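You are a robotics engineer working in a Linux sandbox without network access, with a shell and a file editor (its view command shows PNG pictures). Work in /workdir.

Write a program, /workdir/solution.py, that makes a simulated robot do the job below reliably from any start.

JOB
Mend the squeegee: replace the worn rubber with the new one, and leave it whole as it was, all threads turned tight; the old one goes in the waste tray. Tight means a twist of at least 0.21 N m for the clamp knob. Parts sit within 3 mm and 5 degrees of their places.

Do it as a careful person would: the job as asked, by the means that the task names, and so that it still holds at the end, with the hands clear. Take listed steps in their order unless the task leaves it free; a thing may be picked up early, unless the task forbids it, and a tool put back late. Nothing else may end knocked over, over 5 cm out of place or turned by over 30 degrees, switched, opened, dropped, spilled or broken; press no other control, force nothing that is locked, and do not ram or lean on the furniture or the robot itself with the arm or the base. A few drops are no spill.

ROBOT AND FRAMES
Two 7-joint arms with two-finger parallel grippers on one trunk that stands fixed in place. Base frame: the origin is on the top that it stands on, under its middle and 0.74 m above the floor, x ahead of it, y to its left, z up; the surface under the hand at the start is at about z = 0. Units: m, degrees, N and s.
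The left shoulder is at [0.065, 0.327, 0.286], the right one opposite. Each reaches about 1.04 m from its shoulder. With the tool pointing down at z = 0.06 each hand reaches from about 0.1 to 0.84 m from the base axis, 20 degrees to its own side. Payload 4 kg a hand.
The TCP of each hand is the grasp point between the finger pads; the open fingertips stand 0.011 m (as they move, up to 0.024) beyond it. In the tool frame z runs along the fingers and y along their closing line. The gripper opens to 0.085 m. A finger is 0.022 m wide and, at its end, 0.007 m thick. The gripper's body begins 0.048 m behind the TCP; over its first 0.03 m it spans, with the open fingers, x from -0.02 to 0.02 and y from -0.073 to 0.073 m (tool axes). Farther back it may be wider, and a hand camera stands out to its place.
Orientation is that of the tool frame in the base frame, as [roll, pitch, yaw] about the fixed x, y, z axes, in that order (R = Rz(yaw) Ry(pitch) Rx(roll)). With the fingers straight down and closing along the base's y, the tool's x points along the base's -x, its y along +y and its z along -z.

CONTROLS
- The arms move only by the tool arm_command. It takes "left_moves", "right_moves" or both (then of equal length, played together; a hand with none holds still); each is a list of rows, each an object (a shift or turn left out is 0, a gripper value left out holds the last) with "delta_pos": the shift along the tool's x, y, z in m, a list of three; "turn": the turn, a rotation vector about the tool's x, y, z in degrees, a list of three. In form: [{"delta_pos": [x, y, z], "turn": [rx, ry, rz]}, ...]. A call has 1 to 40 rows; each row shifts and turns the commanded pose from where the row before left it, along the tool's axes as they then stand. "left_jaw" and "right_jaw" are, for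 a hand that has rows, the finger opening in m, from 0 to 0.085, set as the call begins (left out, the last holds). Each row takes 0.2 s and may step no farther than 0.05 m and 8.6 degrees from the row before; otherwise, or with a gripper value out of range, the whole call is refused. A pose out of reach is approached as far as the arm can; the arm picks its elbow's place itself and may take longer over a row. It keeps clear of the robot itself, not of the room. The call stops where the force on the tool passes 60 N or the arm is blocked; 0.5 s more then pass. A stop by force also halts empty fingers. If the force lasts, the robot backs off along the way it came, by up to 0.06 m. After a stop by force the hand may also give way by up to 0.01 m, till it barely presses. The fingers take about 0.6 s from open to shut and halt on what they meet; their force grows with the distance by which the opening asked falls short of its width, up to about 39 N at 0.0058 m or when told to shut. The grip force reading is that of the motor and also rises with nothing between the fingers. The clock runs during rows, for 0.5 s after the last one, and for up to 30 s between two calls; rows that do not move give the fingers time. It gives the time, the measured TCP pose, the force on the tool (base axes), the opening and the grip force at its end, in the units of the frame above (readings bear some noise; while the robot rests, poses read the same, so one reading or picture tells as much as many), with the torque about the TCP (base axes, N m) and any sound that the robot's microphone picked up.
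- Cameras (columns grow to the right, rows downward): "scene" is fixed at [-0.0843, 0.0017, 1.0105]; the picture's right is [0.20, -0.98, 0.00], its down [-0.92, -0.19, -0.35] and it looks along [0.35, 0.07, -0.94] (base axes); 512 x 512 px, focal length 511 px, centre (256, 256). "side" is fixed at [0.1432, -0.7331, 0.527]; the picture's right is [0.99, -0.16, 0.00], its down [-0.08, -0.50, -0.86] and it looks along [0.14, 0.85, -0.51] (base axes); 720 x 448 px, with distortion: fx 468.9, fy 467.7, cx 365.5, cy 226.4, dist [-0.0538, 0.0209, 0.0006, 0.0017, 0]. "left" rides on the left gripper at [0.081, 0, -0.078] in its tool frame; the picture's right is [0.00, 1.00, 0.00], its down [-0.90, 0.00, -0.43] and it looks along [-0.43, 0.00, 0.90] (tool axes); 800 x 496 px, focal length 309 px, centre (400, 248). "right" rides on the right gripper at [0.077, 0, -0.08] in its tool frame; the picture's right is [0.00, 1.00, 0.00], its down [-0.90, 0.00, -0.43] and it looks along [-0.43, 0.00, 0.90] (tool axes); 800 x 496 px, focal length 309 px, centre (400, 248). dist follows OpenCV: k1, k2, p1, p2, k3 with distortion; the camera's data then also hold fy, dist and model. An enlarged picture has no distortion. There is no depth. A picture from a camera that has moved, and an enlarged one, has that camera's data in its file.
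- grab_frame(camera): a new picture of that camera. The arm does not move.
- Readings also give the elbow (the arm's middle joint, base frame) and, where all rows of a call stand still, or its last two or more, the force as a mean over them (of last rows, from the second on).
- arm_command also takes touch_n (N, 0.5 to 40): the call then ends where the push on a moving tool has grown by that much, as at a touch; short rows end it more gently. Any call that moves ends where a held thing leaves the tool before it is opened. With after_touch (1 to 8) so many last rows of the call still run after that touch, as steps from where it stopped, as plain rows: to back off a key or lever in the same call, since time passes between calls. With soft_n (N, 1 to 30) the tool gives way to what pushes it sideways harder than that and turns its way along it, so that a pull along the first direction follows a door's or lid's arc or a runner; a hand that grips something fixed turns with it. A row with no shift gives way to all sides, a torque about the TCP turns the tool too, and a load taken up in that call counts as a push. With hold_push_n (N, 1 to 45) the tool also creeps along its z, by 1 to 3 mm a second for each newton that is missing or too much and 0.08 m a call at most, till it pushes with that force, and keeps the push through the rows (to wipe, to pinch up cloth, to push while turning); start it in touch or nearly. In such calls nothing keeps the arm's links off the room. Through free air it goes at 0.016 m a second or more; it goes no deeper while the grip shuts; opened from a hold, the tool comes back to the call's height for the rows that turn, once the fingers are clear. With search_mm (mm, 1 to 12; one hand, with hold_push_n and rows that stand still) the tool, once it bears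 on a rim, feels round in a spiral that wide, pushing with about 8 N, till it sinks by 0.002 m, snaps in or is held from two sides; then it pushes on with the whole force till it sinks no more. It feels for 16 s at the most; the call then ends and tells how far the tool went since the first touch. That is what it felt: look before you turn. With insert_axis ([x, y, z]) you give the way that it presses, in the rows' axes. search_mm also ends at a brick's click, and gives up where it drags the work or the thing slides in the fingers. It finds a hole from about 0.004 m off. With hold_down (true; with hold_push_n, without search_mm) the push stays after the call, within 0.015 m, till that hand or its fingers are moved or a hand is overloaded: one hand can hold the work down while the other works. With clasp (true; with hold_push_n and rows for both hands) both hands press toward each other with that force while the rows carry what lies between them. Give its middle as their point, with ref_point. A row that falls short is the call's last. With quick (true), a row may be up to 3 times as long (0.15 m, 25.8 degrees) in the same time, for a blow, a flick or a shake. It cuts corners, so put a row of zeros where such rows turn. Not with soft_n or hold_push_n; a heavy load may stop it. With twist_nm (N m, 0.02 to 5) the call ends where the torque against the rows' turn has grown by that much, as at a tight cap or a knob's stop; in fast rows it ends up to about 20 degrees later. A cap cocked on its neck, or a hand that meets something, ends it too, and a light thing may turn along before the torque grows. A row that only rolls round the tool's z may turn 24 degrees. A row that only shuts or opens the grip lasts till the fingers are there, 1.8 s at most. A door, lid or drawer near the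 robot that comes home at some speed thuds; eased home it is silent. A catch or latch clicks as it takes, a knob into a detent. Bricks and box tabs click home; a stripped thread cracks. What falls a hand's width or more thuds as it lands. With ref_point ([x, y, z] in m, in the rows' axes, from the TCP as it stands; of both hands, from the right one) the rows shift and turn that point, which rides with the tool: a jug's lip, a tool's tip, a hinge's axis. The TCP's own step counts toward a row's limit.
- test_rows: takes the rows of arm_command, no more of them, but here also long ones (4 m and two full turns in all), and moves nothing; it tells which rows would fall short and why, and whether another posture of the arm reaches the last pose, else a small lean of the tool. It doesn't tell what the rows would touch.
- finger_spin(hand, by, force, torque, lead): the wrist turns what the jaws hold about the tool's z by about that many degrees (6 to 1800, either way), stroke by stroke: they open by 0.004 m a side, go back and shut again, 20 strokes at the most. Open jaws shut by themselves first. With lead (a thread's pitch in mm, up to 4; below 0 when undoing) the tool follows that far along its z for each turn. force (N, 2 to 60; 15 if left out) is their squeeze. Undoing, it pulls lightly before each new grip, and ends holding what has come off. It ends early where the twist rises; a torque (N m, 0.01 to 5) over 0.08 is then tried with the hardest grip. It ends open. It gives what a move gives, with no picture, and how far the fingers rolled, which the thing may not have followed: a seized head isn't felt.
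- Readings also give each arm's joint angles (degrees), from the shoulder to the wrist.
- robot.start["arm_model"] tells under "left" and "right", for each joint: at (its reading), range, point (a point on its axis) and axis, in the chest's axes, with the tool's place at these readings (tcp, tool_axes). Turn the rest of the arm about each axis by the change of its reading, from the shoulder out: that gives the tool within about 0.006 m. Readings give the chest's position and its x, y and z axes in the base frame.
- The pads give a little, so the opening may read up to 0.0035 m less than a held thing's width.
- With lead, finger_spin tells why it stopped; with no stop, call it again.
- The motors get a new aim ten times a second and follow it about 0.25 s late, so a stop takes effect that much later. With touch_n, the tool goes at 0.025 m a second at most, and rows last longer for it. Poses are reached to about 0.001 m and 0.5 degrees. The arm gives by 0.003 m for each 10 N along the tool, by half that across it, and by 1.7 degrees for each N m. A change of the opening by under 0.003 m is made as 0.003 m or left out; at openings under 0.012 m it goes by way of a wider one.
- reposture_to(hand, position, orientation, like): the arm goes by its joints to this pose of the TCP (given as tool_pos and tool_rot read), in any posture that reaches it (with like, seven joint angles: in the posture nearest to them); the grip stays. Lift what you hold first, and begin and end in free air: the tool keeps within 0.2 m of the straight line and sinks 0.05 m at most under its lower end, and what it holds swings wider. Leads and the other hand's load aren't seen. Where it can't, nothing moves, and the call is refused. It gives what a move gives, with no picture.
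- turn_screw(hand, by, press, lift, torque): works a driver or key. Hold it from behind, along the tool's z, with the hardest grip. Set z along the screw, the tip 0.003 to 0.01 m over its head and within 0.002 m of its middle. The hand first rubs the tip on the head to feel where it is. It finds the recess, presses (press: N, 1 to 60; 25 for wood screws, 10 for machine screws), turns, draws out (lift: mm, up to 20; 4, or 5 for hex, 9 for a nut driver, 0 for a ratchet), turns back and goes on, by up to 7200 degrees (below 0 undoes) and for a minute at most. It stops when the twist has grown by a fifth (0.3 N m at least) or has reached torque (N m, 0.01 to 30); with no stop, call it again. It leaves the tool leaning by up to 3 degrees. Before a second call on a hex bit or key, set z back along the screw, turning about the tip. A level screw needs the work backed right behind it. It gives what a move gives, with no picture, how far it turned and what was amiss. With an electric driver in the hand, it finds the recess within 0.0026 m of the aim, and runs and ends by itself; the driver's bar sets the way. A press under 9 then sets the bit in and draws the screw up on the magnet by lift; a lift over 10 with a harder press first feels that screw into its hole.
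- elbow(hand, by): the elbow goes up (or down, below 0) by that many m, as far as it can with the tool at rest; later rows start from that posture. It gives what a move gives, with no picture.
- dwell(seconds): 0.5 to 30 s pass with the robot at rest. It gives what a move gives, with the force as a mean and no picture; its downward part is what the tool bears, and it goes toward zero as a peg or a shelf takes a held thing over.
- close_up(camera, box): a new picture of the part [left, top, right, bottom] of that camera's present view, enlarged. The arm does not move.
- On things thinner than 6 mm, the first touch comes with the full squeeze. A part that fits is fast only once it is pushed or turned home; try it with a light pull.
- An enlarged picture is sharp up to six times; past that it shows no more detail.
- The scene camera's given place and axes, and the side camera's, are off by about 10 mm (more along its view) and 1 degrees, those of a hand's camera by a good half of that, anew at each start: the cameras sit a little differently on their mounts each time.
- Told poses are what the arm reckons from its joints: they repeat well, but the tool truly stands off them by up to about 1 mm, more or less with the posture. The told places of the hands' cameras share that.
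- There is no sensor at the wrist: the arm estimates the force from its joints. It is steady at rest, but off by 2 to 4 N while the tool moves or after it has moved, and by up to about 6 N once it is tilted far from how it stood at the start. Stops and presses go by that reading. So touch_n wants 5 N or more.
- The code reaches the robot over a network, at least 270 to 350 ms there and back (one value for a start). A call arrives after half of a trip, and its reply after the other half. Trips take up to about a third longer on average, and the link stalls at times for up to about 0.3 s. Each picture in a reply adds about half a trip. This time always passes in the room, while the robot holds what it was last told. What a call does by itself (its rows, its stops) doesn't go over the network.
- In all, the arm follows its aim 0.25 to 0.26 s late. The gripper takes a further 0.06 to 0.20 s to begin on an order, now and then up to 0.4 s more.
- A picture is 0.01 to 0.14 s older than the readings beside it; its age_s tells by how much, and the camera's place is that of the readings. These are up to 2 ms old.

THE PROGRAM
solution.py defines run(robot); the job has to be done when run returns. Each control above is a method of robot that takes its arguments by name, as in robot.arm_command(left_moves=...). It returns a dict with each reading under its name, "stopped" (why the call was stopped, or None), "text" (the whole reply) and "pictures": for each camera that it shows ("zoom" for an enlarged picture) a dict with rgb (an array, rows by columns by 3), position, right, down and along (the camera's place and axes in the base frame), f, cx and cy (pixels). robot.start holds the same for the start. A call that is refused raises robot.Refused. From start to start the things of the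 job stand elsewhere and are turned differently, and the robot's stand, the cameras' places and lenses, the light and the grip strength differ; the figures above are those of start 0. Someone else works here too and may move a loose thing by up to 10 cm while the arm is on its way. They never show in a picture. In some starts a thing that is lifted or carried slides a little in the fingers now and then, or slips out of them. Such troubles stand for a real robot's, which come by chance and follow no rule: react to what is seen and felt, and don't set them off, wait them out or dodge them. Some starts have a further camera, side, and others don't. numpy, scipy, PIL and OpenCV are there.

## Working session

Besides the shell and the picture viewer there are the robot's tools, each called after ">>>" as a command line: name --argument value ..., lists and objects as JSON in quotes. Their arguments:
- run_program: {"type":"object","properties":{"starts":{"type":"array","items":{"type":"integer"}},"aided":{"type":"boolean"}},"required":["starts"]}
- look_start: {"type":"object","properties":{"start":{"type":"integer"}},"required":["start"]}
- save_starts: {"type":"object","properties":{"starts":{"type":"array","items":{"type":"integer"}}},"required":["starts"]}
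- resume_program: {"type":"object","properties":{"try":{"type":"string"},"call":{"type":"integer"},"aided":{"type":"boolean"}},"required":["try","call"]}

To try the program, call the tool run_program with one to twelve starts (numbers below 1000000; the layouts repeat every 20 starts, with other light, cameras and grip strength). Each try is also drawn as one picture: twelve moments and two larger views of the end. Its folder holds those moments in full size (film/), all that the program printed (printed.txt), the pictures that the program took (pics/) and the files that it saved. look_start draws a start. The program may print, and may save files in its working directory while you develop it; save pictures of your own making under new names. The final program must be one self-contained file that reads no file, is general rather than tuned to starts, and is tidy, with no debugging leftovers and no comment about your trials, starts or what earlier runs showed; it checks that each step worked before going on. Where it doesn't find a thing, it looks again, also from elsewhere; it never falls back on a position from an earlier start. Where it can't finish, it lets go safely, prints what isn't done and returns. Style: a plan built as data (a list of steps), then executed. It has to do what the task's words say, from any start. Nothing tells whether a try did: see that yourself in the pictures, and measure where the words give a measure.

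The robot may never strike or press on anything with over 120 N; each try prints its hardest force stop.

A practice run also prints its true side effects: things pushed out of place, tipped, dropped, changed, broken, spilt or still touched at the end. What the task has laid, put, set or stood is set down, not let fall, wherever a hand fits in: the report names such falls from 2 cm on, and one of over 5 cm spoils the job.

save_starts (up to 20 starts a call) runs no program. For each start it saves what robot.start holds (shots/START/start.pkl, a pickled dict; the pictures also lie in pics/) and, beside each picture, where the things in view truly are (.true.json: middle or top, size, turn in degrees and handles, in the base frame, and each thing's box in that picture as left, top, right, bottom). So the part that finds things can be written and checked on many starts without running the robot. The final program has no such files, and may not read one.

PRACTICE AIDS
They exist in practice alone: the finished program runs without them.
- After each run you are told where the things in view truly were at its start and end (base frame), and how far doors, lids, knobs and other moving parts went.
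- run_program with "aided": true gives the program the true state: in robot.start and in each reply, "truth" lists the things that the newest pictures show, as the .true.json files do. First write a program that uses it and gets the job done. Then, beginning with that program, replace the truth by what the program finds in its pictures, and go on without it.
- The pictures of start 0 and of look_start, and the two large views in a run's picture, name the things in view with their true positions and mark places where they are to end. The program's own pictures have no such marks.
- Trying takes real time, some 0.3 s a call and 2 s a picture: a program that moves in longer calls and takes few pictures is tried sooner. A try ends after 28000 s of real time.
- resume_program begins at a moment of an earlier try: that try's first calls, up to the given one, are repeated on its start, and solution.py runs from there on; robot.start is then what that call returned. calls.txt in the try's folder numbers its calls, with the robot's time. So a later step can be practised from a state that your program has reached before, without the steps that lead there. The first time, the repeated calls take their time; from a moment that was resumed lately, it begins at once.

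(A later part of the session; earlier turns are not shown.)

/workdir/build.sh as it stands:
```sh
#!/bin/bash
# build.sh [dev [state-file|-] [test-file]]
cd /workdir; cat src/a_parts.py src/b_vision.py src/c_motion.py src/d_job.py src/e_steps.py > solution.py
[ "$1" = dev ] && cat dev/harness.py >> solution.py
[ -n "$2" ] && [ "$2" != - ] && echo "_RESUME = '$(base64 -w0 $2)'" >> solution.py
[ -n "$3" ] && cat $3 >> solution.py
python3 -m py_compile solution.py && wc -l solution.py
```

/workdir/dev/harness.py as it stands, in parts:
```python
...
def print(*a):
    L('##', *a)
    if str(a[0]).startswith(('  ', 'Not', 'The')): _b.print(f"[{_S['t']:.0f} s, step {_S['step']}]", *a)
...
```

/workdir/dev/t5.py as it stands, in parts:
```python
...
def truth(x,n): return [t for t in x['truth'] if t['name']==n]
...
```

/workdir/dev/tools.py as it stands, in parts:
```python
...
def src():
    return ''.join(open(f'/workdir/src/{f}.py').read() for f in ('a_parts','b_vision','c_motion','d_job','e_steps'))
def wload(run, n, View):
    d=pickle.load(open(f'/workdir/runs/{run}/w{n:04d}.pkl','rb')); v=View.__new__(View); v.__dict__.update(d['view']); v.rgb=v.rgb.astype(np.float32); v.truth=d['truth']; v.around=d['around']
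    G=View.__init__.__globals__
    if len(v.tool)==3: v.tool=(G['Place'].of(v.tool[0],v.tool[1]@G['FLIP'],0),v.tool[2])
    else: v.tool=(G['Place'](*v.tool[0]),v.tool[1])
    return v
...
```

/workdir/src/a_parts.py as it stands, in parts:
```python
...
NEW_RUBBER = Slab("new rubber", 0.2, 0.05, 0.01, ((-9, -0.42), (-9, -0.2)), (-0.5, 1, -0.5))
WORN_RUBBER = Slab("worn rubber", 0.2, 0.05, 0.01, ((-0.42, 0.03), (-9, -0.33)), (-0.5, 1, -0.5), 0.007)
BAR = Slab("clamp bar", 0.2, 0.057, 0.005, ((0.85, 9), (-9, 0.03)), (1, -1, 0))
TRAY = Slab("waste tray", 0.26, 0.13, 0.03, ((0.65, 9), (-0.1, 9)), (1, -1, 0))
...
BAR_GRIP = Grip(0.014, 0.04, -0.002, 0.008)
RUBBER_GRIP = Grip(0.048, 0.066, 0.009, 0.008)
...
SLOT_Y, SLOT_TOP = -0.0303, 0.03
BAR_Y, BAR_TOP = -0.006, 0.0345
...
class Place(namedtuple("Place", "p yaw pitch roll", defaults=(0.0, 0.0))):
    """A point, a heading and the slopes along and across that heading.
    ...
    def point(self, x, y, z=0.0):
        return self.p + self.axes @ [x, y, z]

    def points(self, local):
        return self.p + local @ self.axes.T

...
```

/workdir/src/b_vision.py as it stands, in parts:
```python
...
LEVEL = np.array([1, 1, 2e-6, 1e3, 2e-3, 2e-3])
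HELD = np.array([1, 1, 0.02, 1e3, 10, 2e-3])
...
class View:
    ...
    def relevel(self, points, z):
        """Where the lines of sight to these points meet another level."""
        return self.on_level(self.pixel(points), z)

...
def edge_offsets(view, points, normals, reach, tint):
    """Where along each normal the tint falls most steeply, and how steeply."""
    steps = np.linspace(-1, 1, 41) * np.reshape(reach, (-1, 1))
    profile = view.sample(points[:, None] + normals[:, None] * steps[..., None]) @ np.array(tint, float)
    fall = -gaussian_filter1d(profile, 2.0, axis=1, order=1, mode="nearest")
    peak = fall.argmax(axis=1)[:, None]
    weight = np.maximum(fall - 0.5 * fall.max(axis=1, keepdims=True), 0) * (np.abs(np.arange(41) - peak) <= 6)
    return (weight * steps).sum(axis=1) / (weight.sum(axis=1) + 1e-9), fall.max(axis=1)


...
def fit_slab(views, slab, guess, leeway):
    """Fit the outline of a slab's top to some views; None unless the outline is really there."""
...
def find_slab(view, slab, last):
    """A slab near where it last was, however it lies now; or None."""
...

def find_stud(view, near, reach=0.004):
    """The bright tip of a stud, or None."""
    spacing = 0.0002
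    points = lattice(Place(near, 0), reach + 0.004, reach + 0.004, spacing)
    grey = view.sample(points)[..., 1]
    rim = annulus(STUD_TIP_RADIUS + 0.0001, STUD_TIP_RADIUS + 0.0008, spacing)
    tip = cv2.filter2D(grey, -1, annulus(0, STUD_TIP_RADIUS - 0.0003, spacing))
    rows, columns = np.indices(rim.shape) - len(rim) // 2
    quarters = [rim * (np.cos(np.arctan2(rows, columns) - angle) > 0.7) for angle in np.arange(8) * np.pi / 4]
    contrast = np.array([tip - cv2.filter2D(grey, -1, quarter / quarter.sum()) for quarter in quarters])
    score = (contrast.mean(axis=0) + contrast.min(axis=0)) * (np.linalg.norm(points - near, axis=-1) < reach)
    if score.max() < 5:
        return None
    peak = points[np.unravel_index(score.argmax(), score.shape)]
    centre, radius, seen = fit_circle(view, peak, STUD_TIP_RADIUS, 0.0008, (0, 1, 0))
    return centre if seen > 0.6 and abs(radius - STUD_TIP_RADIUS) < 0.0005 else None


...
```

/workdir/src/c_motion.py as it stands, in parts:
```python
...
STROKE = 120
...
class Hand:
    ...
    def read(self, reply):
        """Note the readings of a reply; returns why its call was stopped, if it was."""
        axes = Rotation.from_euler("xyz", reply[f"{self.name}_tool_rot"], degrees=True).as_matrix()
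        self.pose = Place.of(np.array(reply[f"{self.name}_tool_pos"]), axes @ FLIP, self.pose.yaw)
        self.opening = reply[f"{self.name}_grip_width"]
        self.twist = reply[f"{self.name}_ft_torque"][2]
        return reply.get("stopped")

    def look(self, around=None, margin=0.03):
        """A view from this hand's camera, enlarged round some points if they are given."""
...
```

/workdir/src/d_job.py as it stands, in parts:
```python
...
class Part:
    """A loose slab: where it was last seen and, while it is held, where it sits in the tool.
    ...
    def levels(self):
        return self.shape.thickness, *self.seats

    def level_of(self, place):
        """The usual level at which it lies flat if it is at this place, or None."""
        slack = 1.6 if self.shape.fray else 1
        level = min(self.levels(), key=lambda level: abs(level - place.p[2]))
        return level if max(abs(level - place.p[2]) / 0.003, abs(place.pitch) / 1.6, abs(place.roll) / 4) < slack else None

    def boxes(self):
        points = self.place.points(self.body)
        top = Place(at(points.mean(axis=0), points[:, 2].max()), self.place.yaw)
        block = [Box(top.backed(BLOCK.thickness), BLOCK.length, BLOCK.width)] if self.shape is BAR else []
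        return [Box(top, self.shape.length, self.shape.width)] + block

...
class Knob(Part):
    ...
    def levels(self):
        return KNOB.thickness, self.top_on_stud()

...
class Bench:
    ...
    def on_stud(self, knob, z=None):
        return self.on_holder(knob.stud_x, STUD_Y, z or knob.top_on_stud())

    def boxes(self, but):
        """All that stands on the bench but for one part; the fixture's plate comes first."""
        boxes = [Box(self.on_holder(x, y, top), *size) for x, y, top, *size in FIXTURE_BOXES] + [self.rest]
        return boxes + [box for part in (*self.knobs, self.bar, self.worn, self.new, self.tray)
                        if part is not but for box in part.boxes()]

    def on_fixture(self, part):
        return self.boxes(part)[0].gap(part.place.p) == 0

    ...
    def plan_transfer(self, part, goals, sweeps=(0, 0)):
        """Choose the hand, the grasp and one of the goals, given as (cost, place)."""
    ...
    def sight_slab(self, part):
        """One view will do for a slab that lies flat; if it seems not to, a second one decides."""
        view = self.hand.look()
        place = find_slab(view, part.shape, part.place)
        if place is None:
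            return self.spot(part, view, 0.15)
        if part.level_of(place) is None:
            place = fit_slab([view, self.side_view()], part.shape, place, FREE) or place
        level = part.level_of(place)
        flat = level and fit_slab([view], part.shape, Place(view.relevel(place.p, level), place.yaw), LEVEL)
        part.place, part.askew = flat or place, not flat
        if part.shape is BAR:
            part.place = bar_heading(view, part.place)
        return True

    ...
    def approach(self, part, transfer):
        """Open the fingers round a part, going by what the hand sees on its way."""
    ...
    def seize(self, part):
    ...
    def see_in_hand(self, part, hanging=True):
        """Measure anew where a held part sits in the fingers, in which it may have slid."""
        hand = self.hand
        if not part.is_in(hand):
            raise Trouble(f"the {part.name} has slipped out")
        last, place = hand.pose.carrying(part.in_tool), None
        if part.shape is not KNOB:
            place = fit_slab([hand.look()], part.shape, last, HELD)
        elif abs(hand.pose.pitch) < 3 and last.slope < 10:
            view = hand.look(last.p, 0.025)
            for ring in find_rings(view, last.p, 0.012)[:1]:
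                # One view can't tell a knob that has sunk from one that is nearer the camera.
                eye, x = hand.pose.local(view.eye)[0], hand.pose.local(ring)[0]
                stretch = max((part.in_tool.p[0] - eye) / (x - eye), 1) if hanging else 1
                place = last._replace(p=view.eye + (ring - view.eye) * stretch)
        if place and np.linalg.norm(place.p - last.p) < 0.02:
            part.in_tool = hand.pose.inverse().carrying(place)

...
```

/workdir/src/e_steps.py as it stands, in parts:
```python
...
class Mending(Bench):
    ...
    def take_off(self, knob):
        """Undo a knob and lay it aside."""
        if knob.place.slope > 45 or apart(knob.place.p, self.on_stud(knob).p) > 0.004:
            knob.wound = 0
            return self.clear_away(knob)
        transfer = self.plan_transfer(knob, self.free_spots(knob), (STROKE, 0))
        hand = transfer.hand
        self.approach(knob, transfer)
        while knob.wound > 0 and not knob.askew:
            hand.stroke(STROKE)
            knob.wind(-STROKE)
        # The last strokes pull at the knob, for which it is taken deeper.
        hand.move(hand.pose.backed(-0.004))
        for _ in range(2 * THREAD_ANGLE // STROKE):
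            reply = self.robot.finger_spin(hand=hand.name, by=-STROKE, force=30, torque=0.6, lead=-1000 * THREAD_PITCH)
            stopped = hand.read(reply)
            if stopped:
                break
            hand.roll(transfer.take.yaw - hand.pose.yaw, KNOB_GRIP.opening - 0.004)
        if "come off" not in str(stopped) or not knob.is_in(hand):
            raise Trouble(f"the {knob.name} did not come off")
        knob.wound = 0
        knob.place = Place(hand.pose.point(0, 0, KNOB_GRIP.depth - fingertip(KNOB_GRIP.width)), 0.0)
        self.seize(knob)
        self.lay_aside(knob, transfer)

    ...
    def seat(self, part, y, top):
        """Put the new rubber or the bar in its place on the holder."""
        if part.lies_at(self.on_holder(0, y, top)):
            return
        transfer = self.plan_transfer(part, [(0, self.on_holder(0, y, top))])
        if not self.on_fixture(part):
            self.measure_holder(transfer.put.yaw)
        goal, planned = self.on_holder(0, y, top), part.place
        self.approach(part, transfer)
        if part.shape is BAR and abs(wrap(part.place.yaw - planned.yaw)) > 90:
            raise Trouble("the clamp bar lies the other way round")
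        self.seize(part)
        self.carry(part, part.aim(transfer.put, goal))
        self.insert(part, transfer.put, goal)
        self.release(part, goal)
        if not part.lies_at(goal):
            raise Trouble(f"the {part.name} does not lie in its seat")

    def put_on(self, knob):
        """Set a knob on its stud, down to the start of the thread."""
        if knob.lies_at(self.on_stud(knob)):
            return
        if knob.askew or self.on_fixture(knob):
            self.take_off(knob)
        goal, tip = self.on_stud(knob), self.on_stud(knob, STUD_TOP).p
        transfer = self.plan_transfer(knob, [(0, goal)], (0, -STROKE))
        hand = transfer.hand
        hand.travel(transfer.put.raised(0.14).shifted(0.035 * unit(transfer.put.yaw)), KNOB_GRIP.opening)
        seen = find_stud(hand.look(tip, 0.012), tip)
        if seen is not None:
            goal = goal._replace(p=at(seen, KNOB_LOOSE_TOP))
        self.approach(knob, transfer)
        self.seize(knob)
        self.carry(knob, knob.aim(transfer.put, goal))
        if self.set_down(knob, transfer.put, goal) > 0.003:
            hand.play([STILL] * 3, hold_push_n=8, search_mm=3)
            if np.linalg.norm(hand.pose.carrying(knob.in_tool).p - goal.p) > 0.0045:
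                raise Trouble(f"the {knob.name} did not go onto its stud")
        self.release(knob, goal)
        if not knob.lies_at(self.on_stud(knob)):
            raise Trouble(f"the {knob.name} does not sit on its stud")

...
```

View /tmp/a.png

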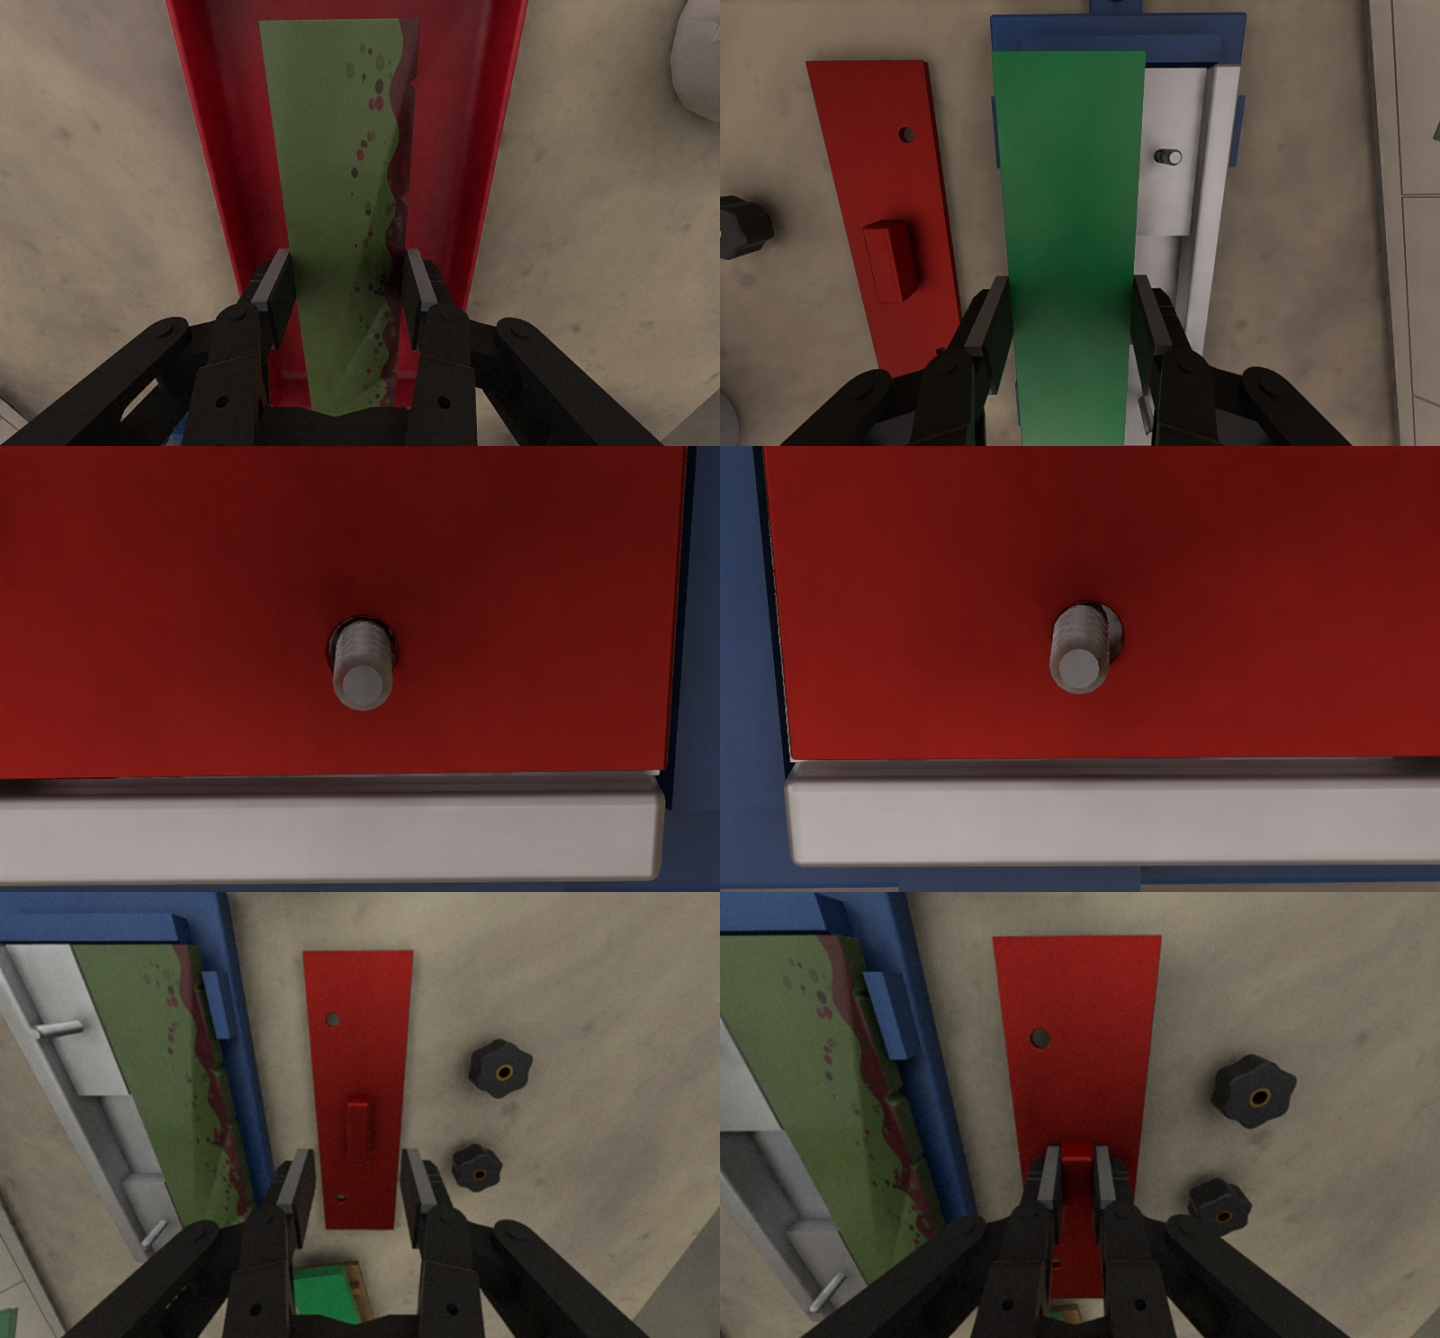

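```bash
cd /workdir && grep rolls runs/012_start0/log.txt | tail -2; python3 - <<'E'
p='src/b_vision.py'; s=open(p).read()
s=s.replace("fall = -gaussian_filter1d(profile, 2.0,","fall = -gaussian_filter1d(np.maximum(profile, 0), 2.0,")
s=s.replace("score = (contrast.mean(axis=0) + contrast.min(axis=0))","score = (0.2 * contrast.mean(axis=0) + contrast.min(axis=0))")
s=s.replace("def find_stud(view, near, reach=0.004):","def find_stud(view, near, reach=0.003):")
s=s.replace("    if score.max() < 5:\n        return None\n    peak","    if score.max() < 3:\n        return None\n    peak")
open(p,'w').write(s)
p='src/a_parts.py'; s=open(p).read(); s=s.replace('"clamp bar", 0.2, 0.057,','"clamp bar", 0.1995, 0.0565,'); open(p,'w').write(s)
p='src/d_job.py'; s=open(p).read()
old=s[s.index('        slack = 1.6 if'):s.index('    def boxes(self):\n        points')]
new='''        level = min(self.levels(), key=lambda level: abs(level - place.p[2]))
        highest = place.points(self.body)[:, 2].max()
        return level if level - 0.006 < place.p[2] and highest < level + 0.0035 + self.shape.fray / 2 else None

'''
s=s.replace(old,new)
s=s.replace('''        flat = level and fit_slab([view], part.shape, Place(view.relevel(place.p, level), place.yaw), LEVEL)
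        part.place, part.askew = flat or place, not flat
''','''        part.place, part.askew = Place(view.relevel(place.p, level), place.yaw) if level else place, not level
''')
s=s.replace('''            place = fit_slab([hand.look()], part.shape, last, HELD)
''','''            squeezed = part.shape if part.shape is BAR else part.shape._replace(width=hand.opening - 0.0005)
            place = fit_slab([hand.look()], squeezed, last, HELD)
''')
open(p,'w').write(s)
p='src/e_steps.py'; s=open(p).read()
s=s.replace("        if not self.on_fixture(part):\n            self.measure_holder","        if part is self.bar and not self.on_fixture(part):\n            self.measure_holder")
open(p,'w').write(s)
E
cd dev; cat > t9.py <<'E'
from tools import *
exec(src())
np.set_printoptions(precision=1,suppress=True,linewidth=170)
def held(run,n,slab,top):
    v=wload(run,n,View); t=v.truth[slab.name][0]; c=np.array(t['centre'])
    sq=slab if slab is BAR else slab._replace(width=v.tool[1]-.0005)
    out=[]
    for d in ((0,0,0),(.001,.004,-.003),(-.001,-.004,.003)):
        p=fit_slab([v],sq,Place(c+[0,0,top]+d,t['yaw']),HELD); out+= [None] if p is None else [(p.point(0,0,-top)-c)*1e3,round(p.pitch,1)]
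    print(run,n,slab.name,*out)
for n in (170,173,298,301): held('012_start0',n,BAR,-.0055)
for n in (146,149,165,168): held('012_start7',n,BAR,-.0055)
for n in (235,238,261,264,277): held('012_start0',n,NEW_RUBBER,.005)
for n in (197,200): held('012_start0',n,WORN_RUBBER,.005)
for n in (222,223,290,291,310,409):
    v=wload('012_start0',n,View); g=np.array(v.around[0])
    print(n,*[None if r is None else r*1e3 for r in [find_stud(v,g+d) for d in ((0,0,0),(-.0015,0,0),(.0015,0,0),(0,.0015,0))]])
def lie(run,n,part,top):
    slab=part.shape; v=wload(run,n,View); t=v.truth[slab.name][0]; c=np.array(t['centre'])
    p=find_slab(v,slab,Place(c+[0.002,0.002,top],t['yaw'])); l=part.level_of(p)
    print(run,n,slab.name,t['tilt'],(p.point(0,0,-top)-c)*1e3,np.array(p[2:]),l,l and round(1e3*(p.points(part.body)[:,2].max()-l),1), l and (v.relevel(p.p,l)-c)[:2]*1e3)
bar=Part(BAR,BAR_GRIP,[BAR_TOP]); new=Part(NEW_RUBBER,RUBBER_GRIP,[SLOT_TOP,.024]); worn=Part(WORN_RUBBER,RUBBER_GRIP,[SLOT_TOP,.014])
for n in (166,177,294,307): lie('012_start0',n,bar,-.0055)
for n in (141,155,160,174): lie('012_start7',n,bar,-.0055)
for n in (226,230,244,253,268,273,286): lie('012_start0',n,new,.005)
for n in (193,208): lie('012_start0',n,worn,.005)
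E
python3 t9.py
```

```text
[770 #403]   rolls -120:-0.15:29.6:-82.0 -120:-0.12:30.8:158.0 -120:-0.25:30.8:38.0 -120:-0.08:29.6:-83.0 -120:-0.25:30.8:157.0 -120:-0.06:30.8:38.0 -120:-0.15:29.6:-83.0 -120:-0.04:30.8:158.0 -120:-0.21:30.8:38.0 -120:-0.18:29.6:-82.0 -120:-0.19:30.8:158.0 -120:-0.09:30.8:38.0 -120:-0.27:29.6:-83.0 -120:-0.22:30.8:157.0 -120:-0.10:30.8:37.0 -120:-0.10:29.6:-83.0 -120:-0.07:30.8:157.0 -6:-0.04:30.8:151.0 -6:-0.20:30.8:145.0 -6:-0.04:30.8:139.0 -6:-0.20:30.8:133.0 -6:-0.06:30.8:127.0 -6:-0.15:30.8:121.0 -6:-0.18:30.8:115.0 -6:-0.03:30.8:109.0 -6:-0.08:30.8:103.0 -6:-0.06:30.8:97.0 -6:-0.12:30.8:91.0 -6:-0.17:30.8:85.0 -6:-0.11:30.8:79.0 -6:-0.10:30.8:73.0 -6:-0.11:30.8:67.0 -6:-0.13:30.8:61.0 -6:0.02:30.8:55.0 -6:-0.03:30.8:49.0 -6:-0.16:30.8:43.0 -6:0.05:30.8:37.0 -6:-0.18:29.6:31.0 -6:0.08:29.6:25.0 -6:0.02:29.6:19.0 -1.5:0.02:29.6:18.0 -1.5:0.04:29.6:16.0 -1.5:0.15:29.6:15.0 -1.5:0.16:29.6:13.0 -1.5:0.18:29.6:12.0 -1.5:0.08:29.6:10.0 -1.5:0.19:29.6:9.0 -1.5:0.19:29.6:8.0 -1.5:0.15:29.6:6.0 -1.5:0.27:29.6:5.0 -1.5:0.22:29.6:3.0
[940 #499]   rolls -120:-0.14:29.6:-86.0 -120:-0.15:30.8:154.0 -120:-0.13:30.8:34.0 -120:-0.16:29.6:-86.0 -120:-0.10:30.8:153.0 -120:-0.10:30.8:33.0 -120:-0.16:30.0:-87.0 -120:-0.13:30.8:153.0 -120:-0.32:30.4:32.0 -120:0.09:30.0:-87.0 -120:-0.10:30.8:153.0 -120:-0.10:30.4:32.0 -120:-0.17:30.0:-87.0 -120:-0.08:30.8:153.0 -120:-0.22:30.4:32.0 -120:-0.10:30.0:-87.0 -120:-0.19:30.8:153.0 -6:-0.13:30.4:146.0 -6:-0.17:30.4:140.0 -6:-0.06:30.4:134.0 -6:-0.09:30.4:128.0 -6:-0.09:30.4:122.0 -6:-0.21:30.4:116.0 -6:-0.23:30.4:110.0 -6:-0.21:30.4:104.0 -6:-0.11:30.4:98.0 -6:-0.11:30.4:92.0 -6:-0.09:30.4:86.0 -6:-0.10:30.4:80.0 -6:-0.10:30.4:74.0 -6:-0.22:30.4:68.0 -6:-0.22:30.4:62.0 -6:-0.04:30.4:56.0 -6:-0.10:30.4:50.0 -6:-0.06:30.4:44.0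 -6:-0.25:30.4:38.0 -6:-0.11:30.4:32.0 -6:-0.19:30.0:26.0 -6:0.00:30.0:21.0 -6:-0.07:30.0:15.0 -6:0.07:29.6:10.0 -1.5:0.12:29.6:9.0 -1.5:0.01:29.6:8.0 -1.5:-0.01:29.6:7.0 -1.5:0.06:29.6:5.0 -1.5:0.08:29.6:4.0 -1.5:0.37:29.6:3.0 -1.5:0.19:29.6:1.0 -1.5:0.27:29.6:0.0 -1.5:0.12:29.6:-1.0 -1.5:0.15:29.6:-3.0 -1.5:0.24:29.6:-4.0
012_start0 170 clamp bar [ 0.3  0.5 -0.2] 0.1 [ 0.3  0.5 -0.2] 0.1 [ 0.3  0.5 -0.2] 0.1
012_start0 173 clamp bar [ 0.1 -0.1 -0.5] 0.2 [ 0.1 -0.1 -0.5] 0.2 [ 0.1 -0.1 -0.5] 0.2
012_start0 298 clamp bar [ 0.4 -0.3 -0.6] -0.0 [ 0.4 -0.3 -0.6] -0.0 [ 0.4 -0.3 -0.6] -0.0
012_start0 301 clamp bar [ 0.6 -0.1 -0.1] -0.1 [ 0.6 -0.1 -0.1] -0.1 [ 0.6 -0.1 -0.1] -0.1
012_start7 146 clamp bar [ 0.6 -0.1  0.1] 0.1 [ 0.6 -0.1  0.1] 0.1 [ 0.6 -0.1  0.1] 0.1
012_start7 149 clamp bar [ 1.  -0.7 -1.2] -0.5 [ 0.9 -0.7 -1.2] -0.5 [ 0.9 -0.7 -1.2] -0.5
012_start7 165 clamp bar [ 0.7  0.3 -1.2] -0.4 [ 0.7  0.3 -1.2] -0.4 [ 0.7  0.3 -1.2] -0.3
012_start7 168 clamp bar [ 0.8  0.2 -1. ] 0.5 [ 0.8  0.2 -1. ] 0.5 [ 0.8  0.2 -1. ] 0.6
012_start0 235 new rubber [ 0.8 -0.6 -0. ] -0.1 [ 0.8 -0.6 -0. ] -0.1 [ 0.8 -0.6 -0. ] -0.1
012_start0 238 new rubber [-0.2 -0.1 -0.1] 0.3 [-0.2 -0.1 -0.1] 0.3 [-0.2 -0.1 -0.1] 0.3
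012_start0 261 new rubber [-0.1  0.4  0.1] -2.1 [-0.1  0.4  0.1] -2.1 [-0.1  0.4  0.1] -2.1
012_start0 264 new rubber [ 0.5 -0.2 -0.8] -0.1 [ 0.5 -0.2 -0.8] -0.1 [ 0.5 -0.2 -0.8] -0.1
012_start0 277 new rubber [-0.   0.1  0.1] -0.3 [-0.   0.1  0.1] -0.3 [-0.   0.1  0.1] -0.3
012_start0 197 worn rubber [-0.8  1.5 -0. ] -0.7 [-0.7  1.5 -0.4] -0.9 None
012_start0 200 worn rubber [-1.1  1.  -1.2] -0.2 [-1.1  0.9 -1.2] -0.1 None
222 [327.8 174.8  49. ] [327.8 174.8  49. ] [327.8 174.8  49. ] [327.8 174.8  49. ]
223 [328.4  42.7  49. ] [328.4  42.7  49. ] [328.4  42.7  49. ] [328.4  42.7  49. ]
290 [328.1 175.6  49. ] [328.1 175.6  49. ] [328.1 175.6  49. ] [328.1 175.6  49. ]
291 [328.4  43.3  49. ] [328.4  43.3  49. ] [328.4  43.3  49. ] [328.4  43.3  49. ]
310 [329.2 175.7  49. ] [324.3 175.5  49. ] [329.2 175.7  49. ] [329.2 175.7  49. ]
409 [328.   43.2  49. ] [328.   43.2  49. ] [328.   43.2  49. ] [328.   43.2  49. ]
012_start0 166 clamp bar 0 [0.1 0.3 0. ] [ 0.1 -0.2] 0.0345 0.3 [0.1 0.3]
012_start0 177 clamp bar 0 [ 0.4 -0.4 -0.6] [-0.   0.4] 0.005 0.2 [ 0.5 -0.4]
012_start0 294 clamp bar 0 [ 0.4 -0.3 -0.7] [-0. -0.] 0.005 -0.2 [ 0.4 -0.2]
012_start0 307 clamp bar 0 [ 0.5 -0.2 -0. ] [0.1 0.3] 0.0345 0.3 [ 0.6 -0.2]
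012_start7 141 clamp bar 0 [ 0.7 -0.   0. ] [-0.2  0.1] 0.0345 0.5 [0.7 0. ]
012_start7 155 clamp bar 0 [ 0.5 -0.  -1.6] [-0.1 -1.2] 0.005 -0.3 [ 1.1 -0.2]
012_start7 160 clamp bar 0 [ 0.6 -0.  -1.6] [-0.1 -0.1] 0.005 -0.8 [ 1.1 -0. ]
012_start7 174 clamp bar 0 [ 0.1  0.4 -1.3] [0.  0.1] 0.005 -0.7 [0.5 0.4]
012_start0 226 new rubber 0 [ 0.5 -0.2 -1. ] [-0.1 -0.1] 0.024 -0.8 [0.4 0.1]
012_start0 230 new rubber 0 [ 0.5 -0.4 -1. ] [-0.1 -0.2] 0.024 -0.7 [0.3 0. ]
012_start0 244 new rubber 2 [-0.4  0.  -0.5] [-1.7  0. ] None None None
012_start0 253 new rubber 2 [-0.1  0.  -0.7] [-1.7 -0.6] None None None
012_start0 268 new rubber 0 [ 0.7  0.2 -0.4] [0.2 0.2] 0.03 -0.0 [0.7 0.4]
012_start0 273 new rubber 0 [ 0.6 -0.  -0.2] [0.2 0.1] 0.03 0.1 [0.5 0.1]
012_start0 286 new rubber 0 [ 0.3  0.1 -0.5] [-0.  -0.5] 0.03 -0.2 [0.4 0.4]
012_start0 193 worn rubber 0 [-0.9  0.8 -1.1] [ 0.5 -0.6] 0.03 0.0 [-0.9  0.2]
012_start0 208 worn rubber 0 [-0.9  0.4 -2.7] [1.1 0.2] 0.01 3.3 [-1.   0.9]
```

```bash
cd /workdir && python3 - <<'E'
p='src/e_steps.py'; s=open(p).read()
old=s[s.index('        goal, tip = self.on_stud(knob)'):s.index('        self.approach(knob, transfer)\n        self.seize(knob)')]
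new='''        goal = self.on_stud(knob)
        transfer = self.plan_transfer(knob, [(0, goal)], (0, -STROKE))
        hand = transfer.hand
'''
s=s.replace(old,new)
open(p,'w').write(s)
E
./build.sh dev
```

```text
1499 solution.py
```

>>> run_program --starts '[7,14,18,3]' --aided true

```text
start 7: the program ran to its end; ended at 842 s after 405 calls; force stops 0; side effects: none; picture: runs/013_start7/film.png
truly, at the start (base frame, m): new rubber middle [0.357, -0.089, 0.019], turned 10.0 degrees; clamp bar middle [0.59, 0.014, 0.04], turned 0.0 degrees; clamp knob middle [0.524, 0.028, 0.045], turned 0.0 degrees; clamp knob middle [0.656, 0.028, 0.045], turned 0.0 degrees; worn rubber middle [0.59, -0.01, 0.025], turned 0.0 degrees; waste top [0.864, -0.089, 0.004], turned -23.0 degrees; squeegee leaflet middle [0.516, 0.273, 0.133], turned -11.0 degrees; squeegee holder middle [0.59, 0.02, 0.032], turned 0.0 degrees; ribbed rest middle [0.357, -0.089, 0.007], turned 10.0 degrees
truly, at the end (base frame, m): new rubber middle [0.59, -0.011, 0.025], turned 0.0 degrees; clamp bar middle [0.59, 0.014, 0.04], turned 0.0 degrees; clamp knob middle [0.525, 0.028, 0.045], turned 86.0 degrees; clamp knob middle [0.657, 0.028, 0.045], turned 74.0 degrees; worn rubber middle [0.864, -0.089, 0.009], turned -23.0 degrees; waste top [0.863, -0.09, 0.004], turned -23.0 degrees; squeegee leaflet middle [0.516, 0.273, 0.133], turned -11.0 degrees
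[842 s, step 14] The squeegee is mended.
real 1079 robot 842.1

start 14: the program ran to its end; ended at 52 s after 48 calls; force stops 0; side effects: none; picture: runs/013_start14/film.png
truly, at the start (base frame, m): new rubber middle [0.262, 0.215, 0.019], turned -80.0 degrees; clamp bar middle [0.214, -0.04, 0.04], turned -90.0 degrees; clamp knob middle [0.228, 0.026, 0.045], turned -90.0 degrees; clamp knob middle [0.228, -0.106, 0.045], turned -90.0 degrees; worn rubber middle [0.19, -0.04, 0.025], turned -90.0 degrees; waste top [0.244, -0.355, 0.004], turned -89.0 degrees; carton middle [0.57, -0.5, 0.04], turned -85.0 degrees; squeegee leaflet middle [0.454, -0.063, 0.133], turned -91.0 degrees; squeegee holder middle [0.22, -0.04, 0.032], turned -90.0 degrees; ribbed rest middle [0.262, 0.215, 0.007], turned -80.0 degrees; waste tray middle [0.244, -0.355, 0.015], turned -89.0 degrees
truly, at the end (base frame, m): new rubber middle [0.262, 0.215, 0.019], turned -80.0 degrees; clamp bar middle [0.214, -0.04, 0.04], turned -90.0 degrees; clamp knob middle [0.228, 0.026, 0.045], turned -90.0 degrees; clamp knob middle [0.228, -0.106, 0.045], turned -90.0 degrees; worn rubber middle [0.19, -0.04, 0.025], turned -90.0 degrees; waste top [0.244, -0.355, 0.004], turned -89.0 degrees; squeegee leaflet middle [0.454, -0.063, 0.133], turned -91.0 degrees; carton middle [0.57, -0.5, 0.04], turned -85.0 degrees; squeegee holder middle [0.22, -0.04, 0.032], turned -90.0 degrees; ribbed rest middle [0.262, 0.215, 0.007], turned -80.0 degrees; waste tray middle [0.244, -0.355, 0.015], turned -89.0 degrees
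[6 s, step 1]    the right hand fell short of its goal
[10 s, step 1]    the right hand fell short of its goal
[15 s, step 1]    the right hand fell short of its goal
[19 s, step 1]    the right hand fell short of its goal
[23 s, step 1]    the right hand fell short of its goal
[27 s, step 1]    the right hand fell short of its goal
[31 s, step 1]    the right hand fell short of its goal
[35 s, step 1]    the right hand fell short of its goal
[40 s, step 1]    the right hand fell short of its goal
[44 s, step 1]    the right hand fell short of its goal
[48 s, step 1]    the right hand fell short of its goal
[52 s, step 1]    the right hand fell short of its goal
[52 s, step 1] Not done: find the squeegee; calibrate the hands' cameras; find the new rubber and the waste tray; take off the first knob; take off the second knob; lift off the clamp bar; lay the worn rubber in the waste tray; lay the new rubber in the holder; put the clamp bar back; put the first knob on; turn the first knob tight; put the second knob on; turn the second knob tight; take the hands clear
real 45 robot 51.8

start 18: the program ran to its end; ended at 974 s after 517 calls; force stops 0; side effects: none; picture: runs/013_start18/film.png
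truly, at the start (base frame, m): new rubber middle [0.277, 0.335, 0.019], turned -86.0 degrees; clamp bar middle [0.314, 0.01, 0.04], turned -90.0 degrees; clamp knob middle [0.328, 0.076, 0.045], turned -90.0 degrees; clamp knob middle [0.328, -0.056, 0.045], turned -90.0 degrees; worn rubber middle [0.29, 0.01, 0.025], turned -90.0 degrees; waste top [0.447, -0.318, 0.004], turned -58.0 degrees; squeegee leaflet middle [0.501, 0.131, 0.133], turned -84.0 degrees; waste tray middle [0.447, -0.318, 0.015], turned -58.0 degrees; squeegee holder middle [0.32, 0.01, 0.032], turned -90.0 degrees; carton middle [0.67, -0.45, 0.04], turned -85.0 degrees; ribbed rest middle [0.277, 0.335, 0.007], turned -86.0 degrees
truly, at the end (base frame, m): new rubber middle [0.29, 0.011, 0.025], turned -91.0 degrees; clamp bar middle [0.314, 0.011, 0.04], turned -90.0 degrees; clamp knob middle [0.328, 0.077, 0.045], turned 11.0 degrees; clamp knob middle [0.328, -0.055, 0.045], turned 0.0 degrees; worn rubber middle [0.447, -0.317, 0.009], turned -59.0 degrees; waste top [0.447, -0.318, 0.004], turned -58.0 degrees
[524 s, step 9]    what the hand held has slipped out
[974 s, step 14] The squeegee is mended.
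real 1266 robot 973.7

start 3: the program ran to its end; ended at 85 s after 64 calls; force stops 0; side effects: none; picture: runs/013_start3/film.png
truly, at the start (base frame, m): new rubber middle [0.308, 0.435, 0.019], turned -79.0 degrees; clamp bar middle [0.364, 0.11, 0.04], turned -90.0 degrees; clamp knob middle [0.378, 0.176, 0.045], turned -90.0 degrees; clamp knob middle [0.378, 0.044, 0.045], turned -90.0 degrees; worn rubber middle [0.34, 0.11, 0.025], turned -90.0 degrees; waste top [0.249, -0.219, 0.004], turned -96.0 degrees; squeegee leaflet middle [0.576, 0.003, 0.133], turned -91.0 degrees; squeegee holder middle [0.37, 0.11, 0.032], turned -90.0 degrees; ribbed rest middle [0.308, 0.435, 0.007], turned -79.0 degrees; carton middle [0.72, -0.35, 0.04], turned -85.0 degrees; waste tray middle [0.249, -0.219, 0.015], turned -96.0 degrees
truly, at the end (base frame, m): new rubber middle [0.308, 0.435, 0.019], turned -79.0 degrees; clamp bar middle [0.364, 0.11, 0.04], turned -90.0 degrees; clamp knob middle [0.378, 0.176, 0.045], turned -90.0 degrees; clamp knob middle [0.378, 0.044, 0.045], turned -90.0 degrees; worn rubber middle [0.34, 0.11, 0.025], turned -90.0 degrees; waste top [0.249, -0.219, 0.004], turned -96.0 degrees; ribbed rest middle [0.308, 0.435, 0.007], turned -79.0 degrees; squeegee holder middle [0.37, 0.11, 0.032], turned -90.0 degrees
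[17 s, step 1]    the left hand fell short of its goal
[23 s, step 1]    the left hand fell short of its goal
[29 s, step 1]    the left hand fell short of its goal
[35 s, step 1]    the left hand fell short of its goal
[42 s, step 1]    the left hand fell short of its goal
[48 s, step 1]    the left hand fell short of its goal
[59 s, step 1]    the right hand fell short of its goal
[64 s, step 1]    the right hand fell short of its goal
[69 s, step 1]    the right hand fell short of its goal
[75 s, step 1]    the right hand fell short of its goal
[80 s, step 1]    the right hand fell short of its goal
[85 s, step 1]    the right hand fell short of its goal
[85 s, step 1] Not done: find the squeegee; calibrate the hands' cameras; find the new rubber and the waste tray; take off the first knob; take off the second knob; lift off the clamp bar; lay the worn rubber in the waste tray; lay the new rubber in the holder; put the clamp bar back; put the first knob on; turn the first knob tight; put the second knob on; turn the second knob tight; take the hands clear
real 69 robot 85.2
```

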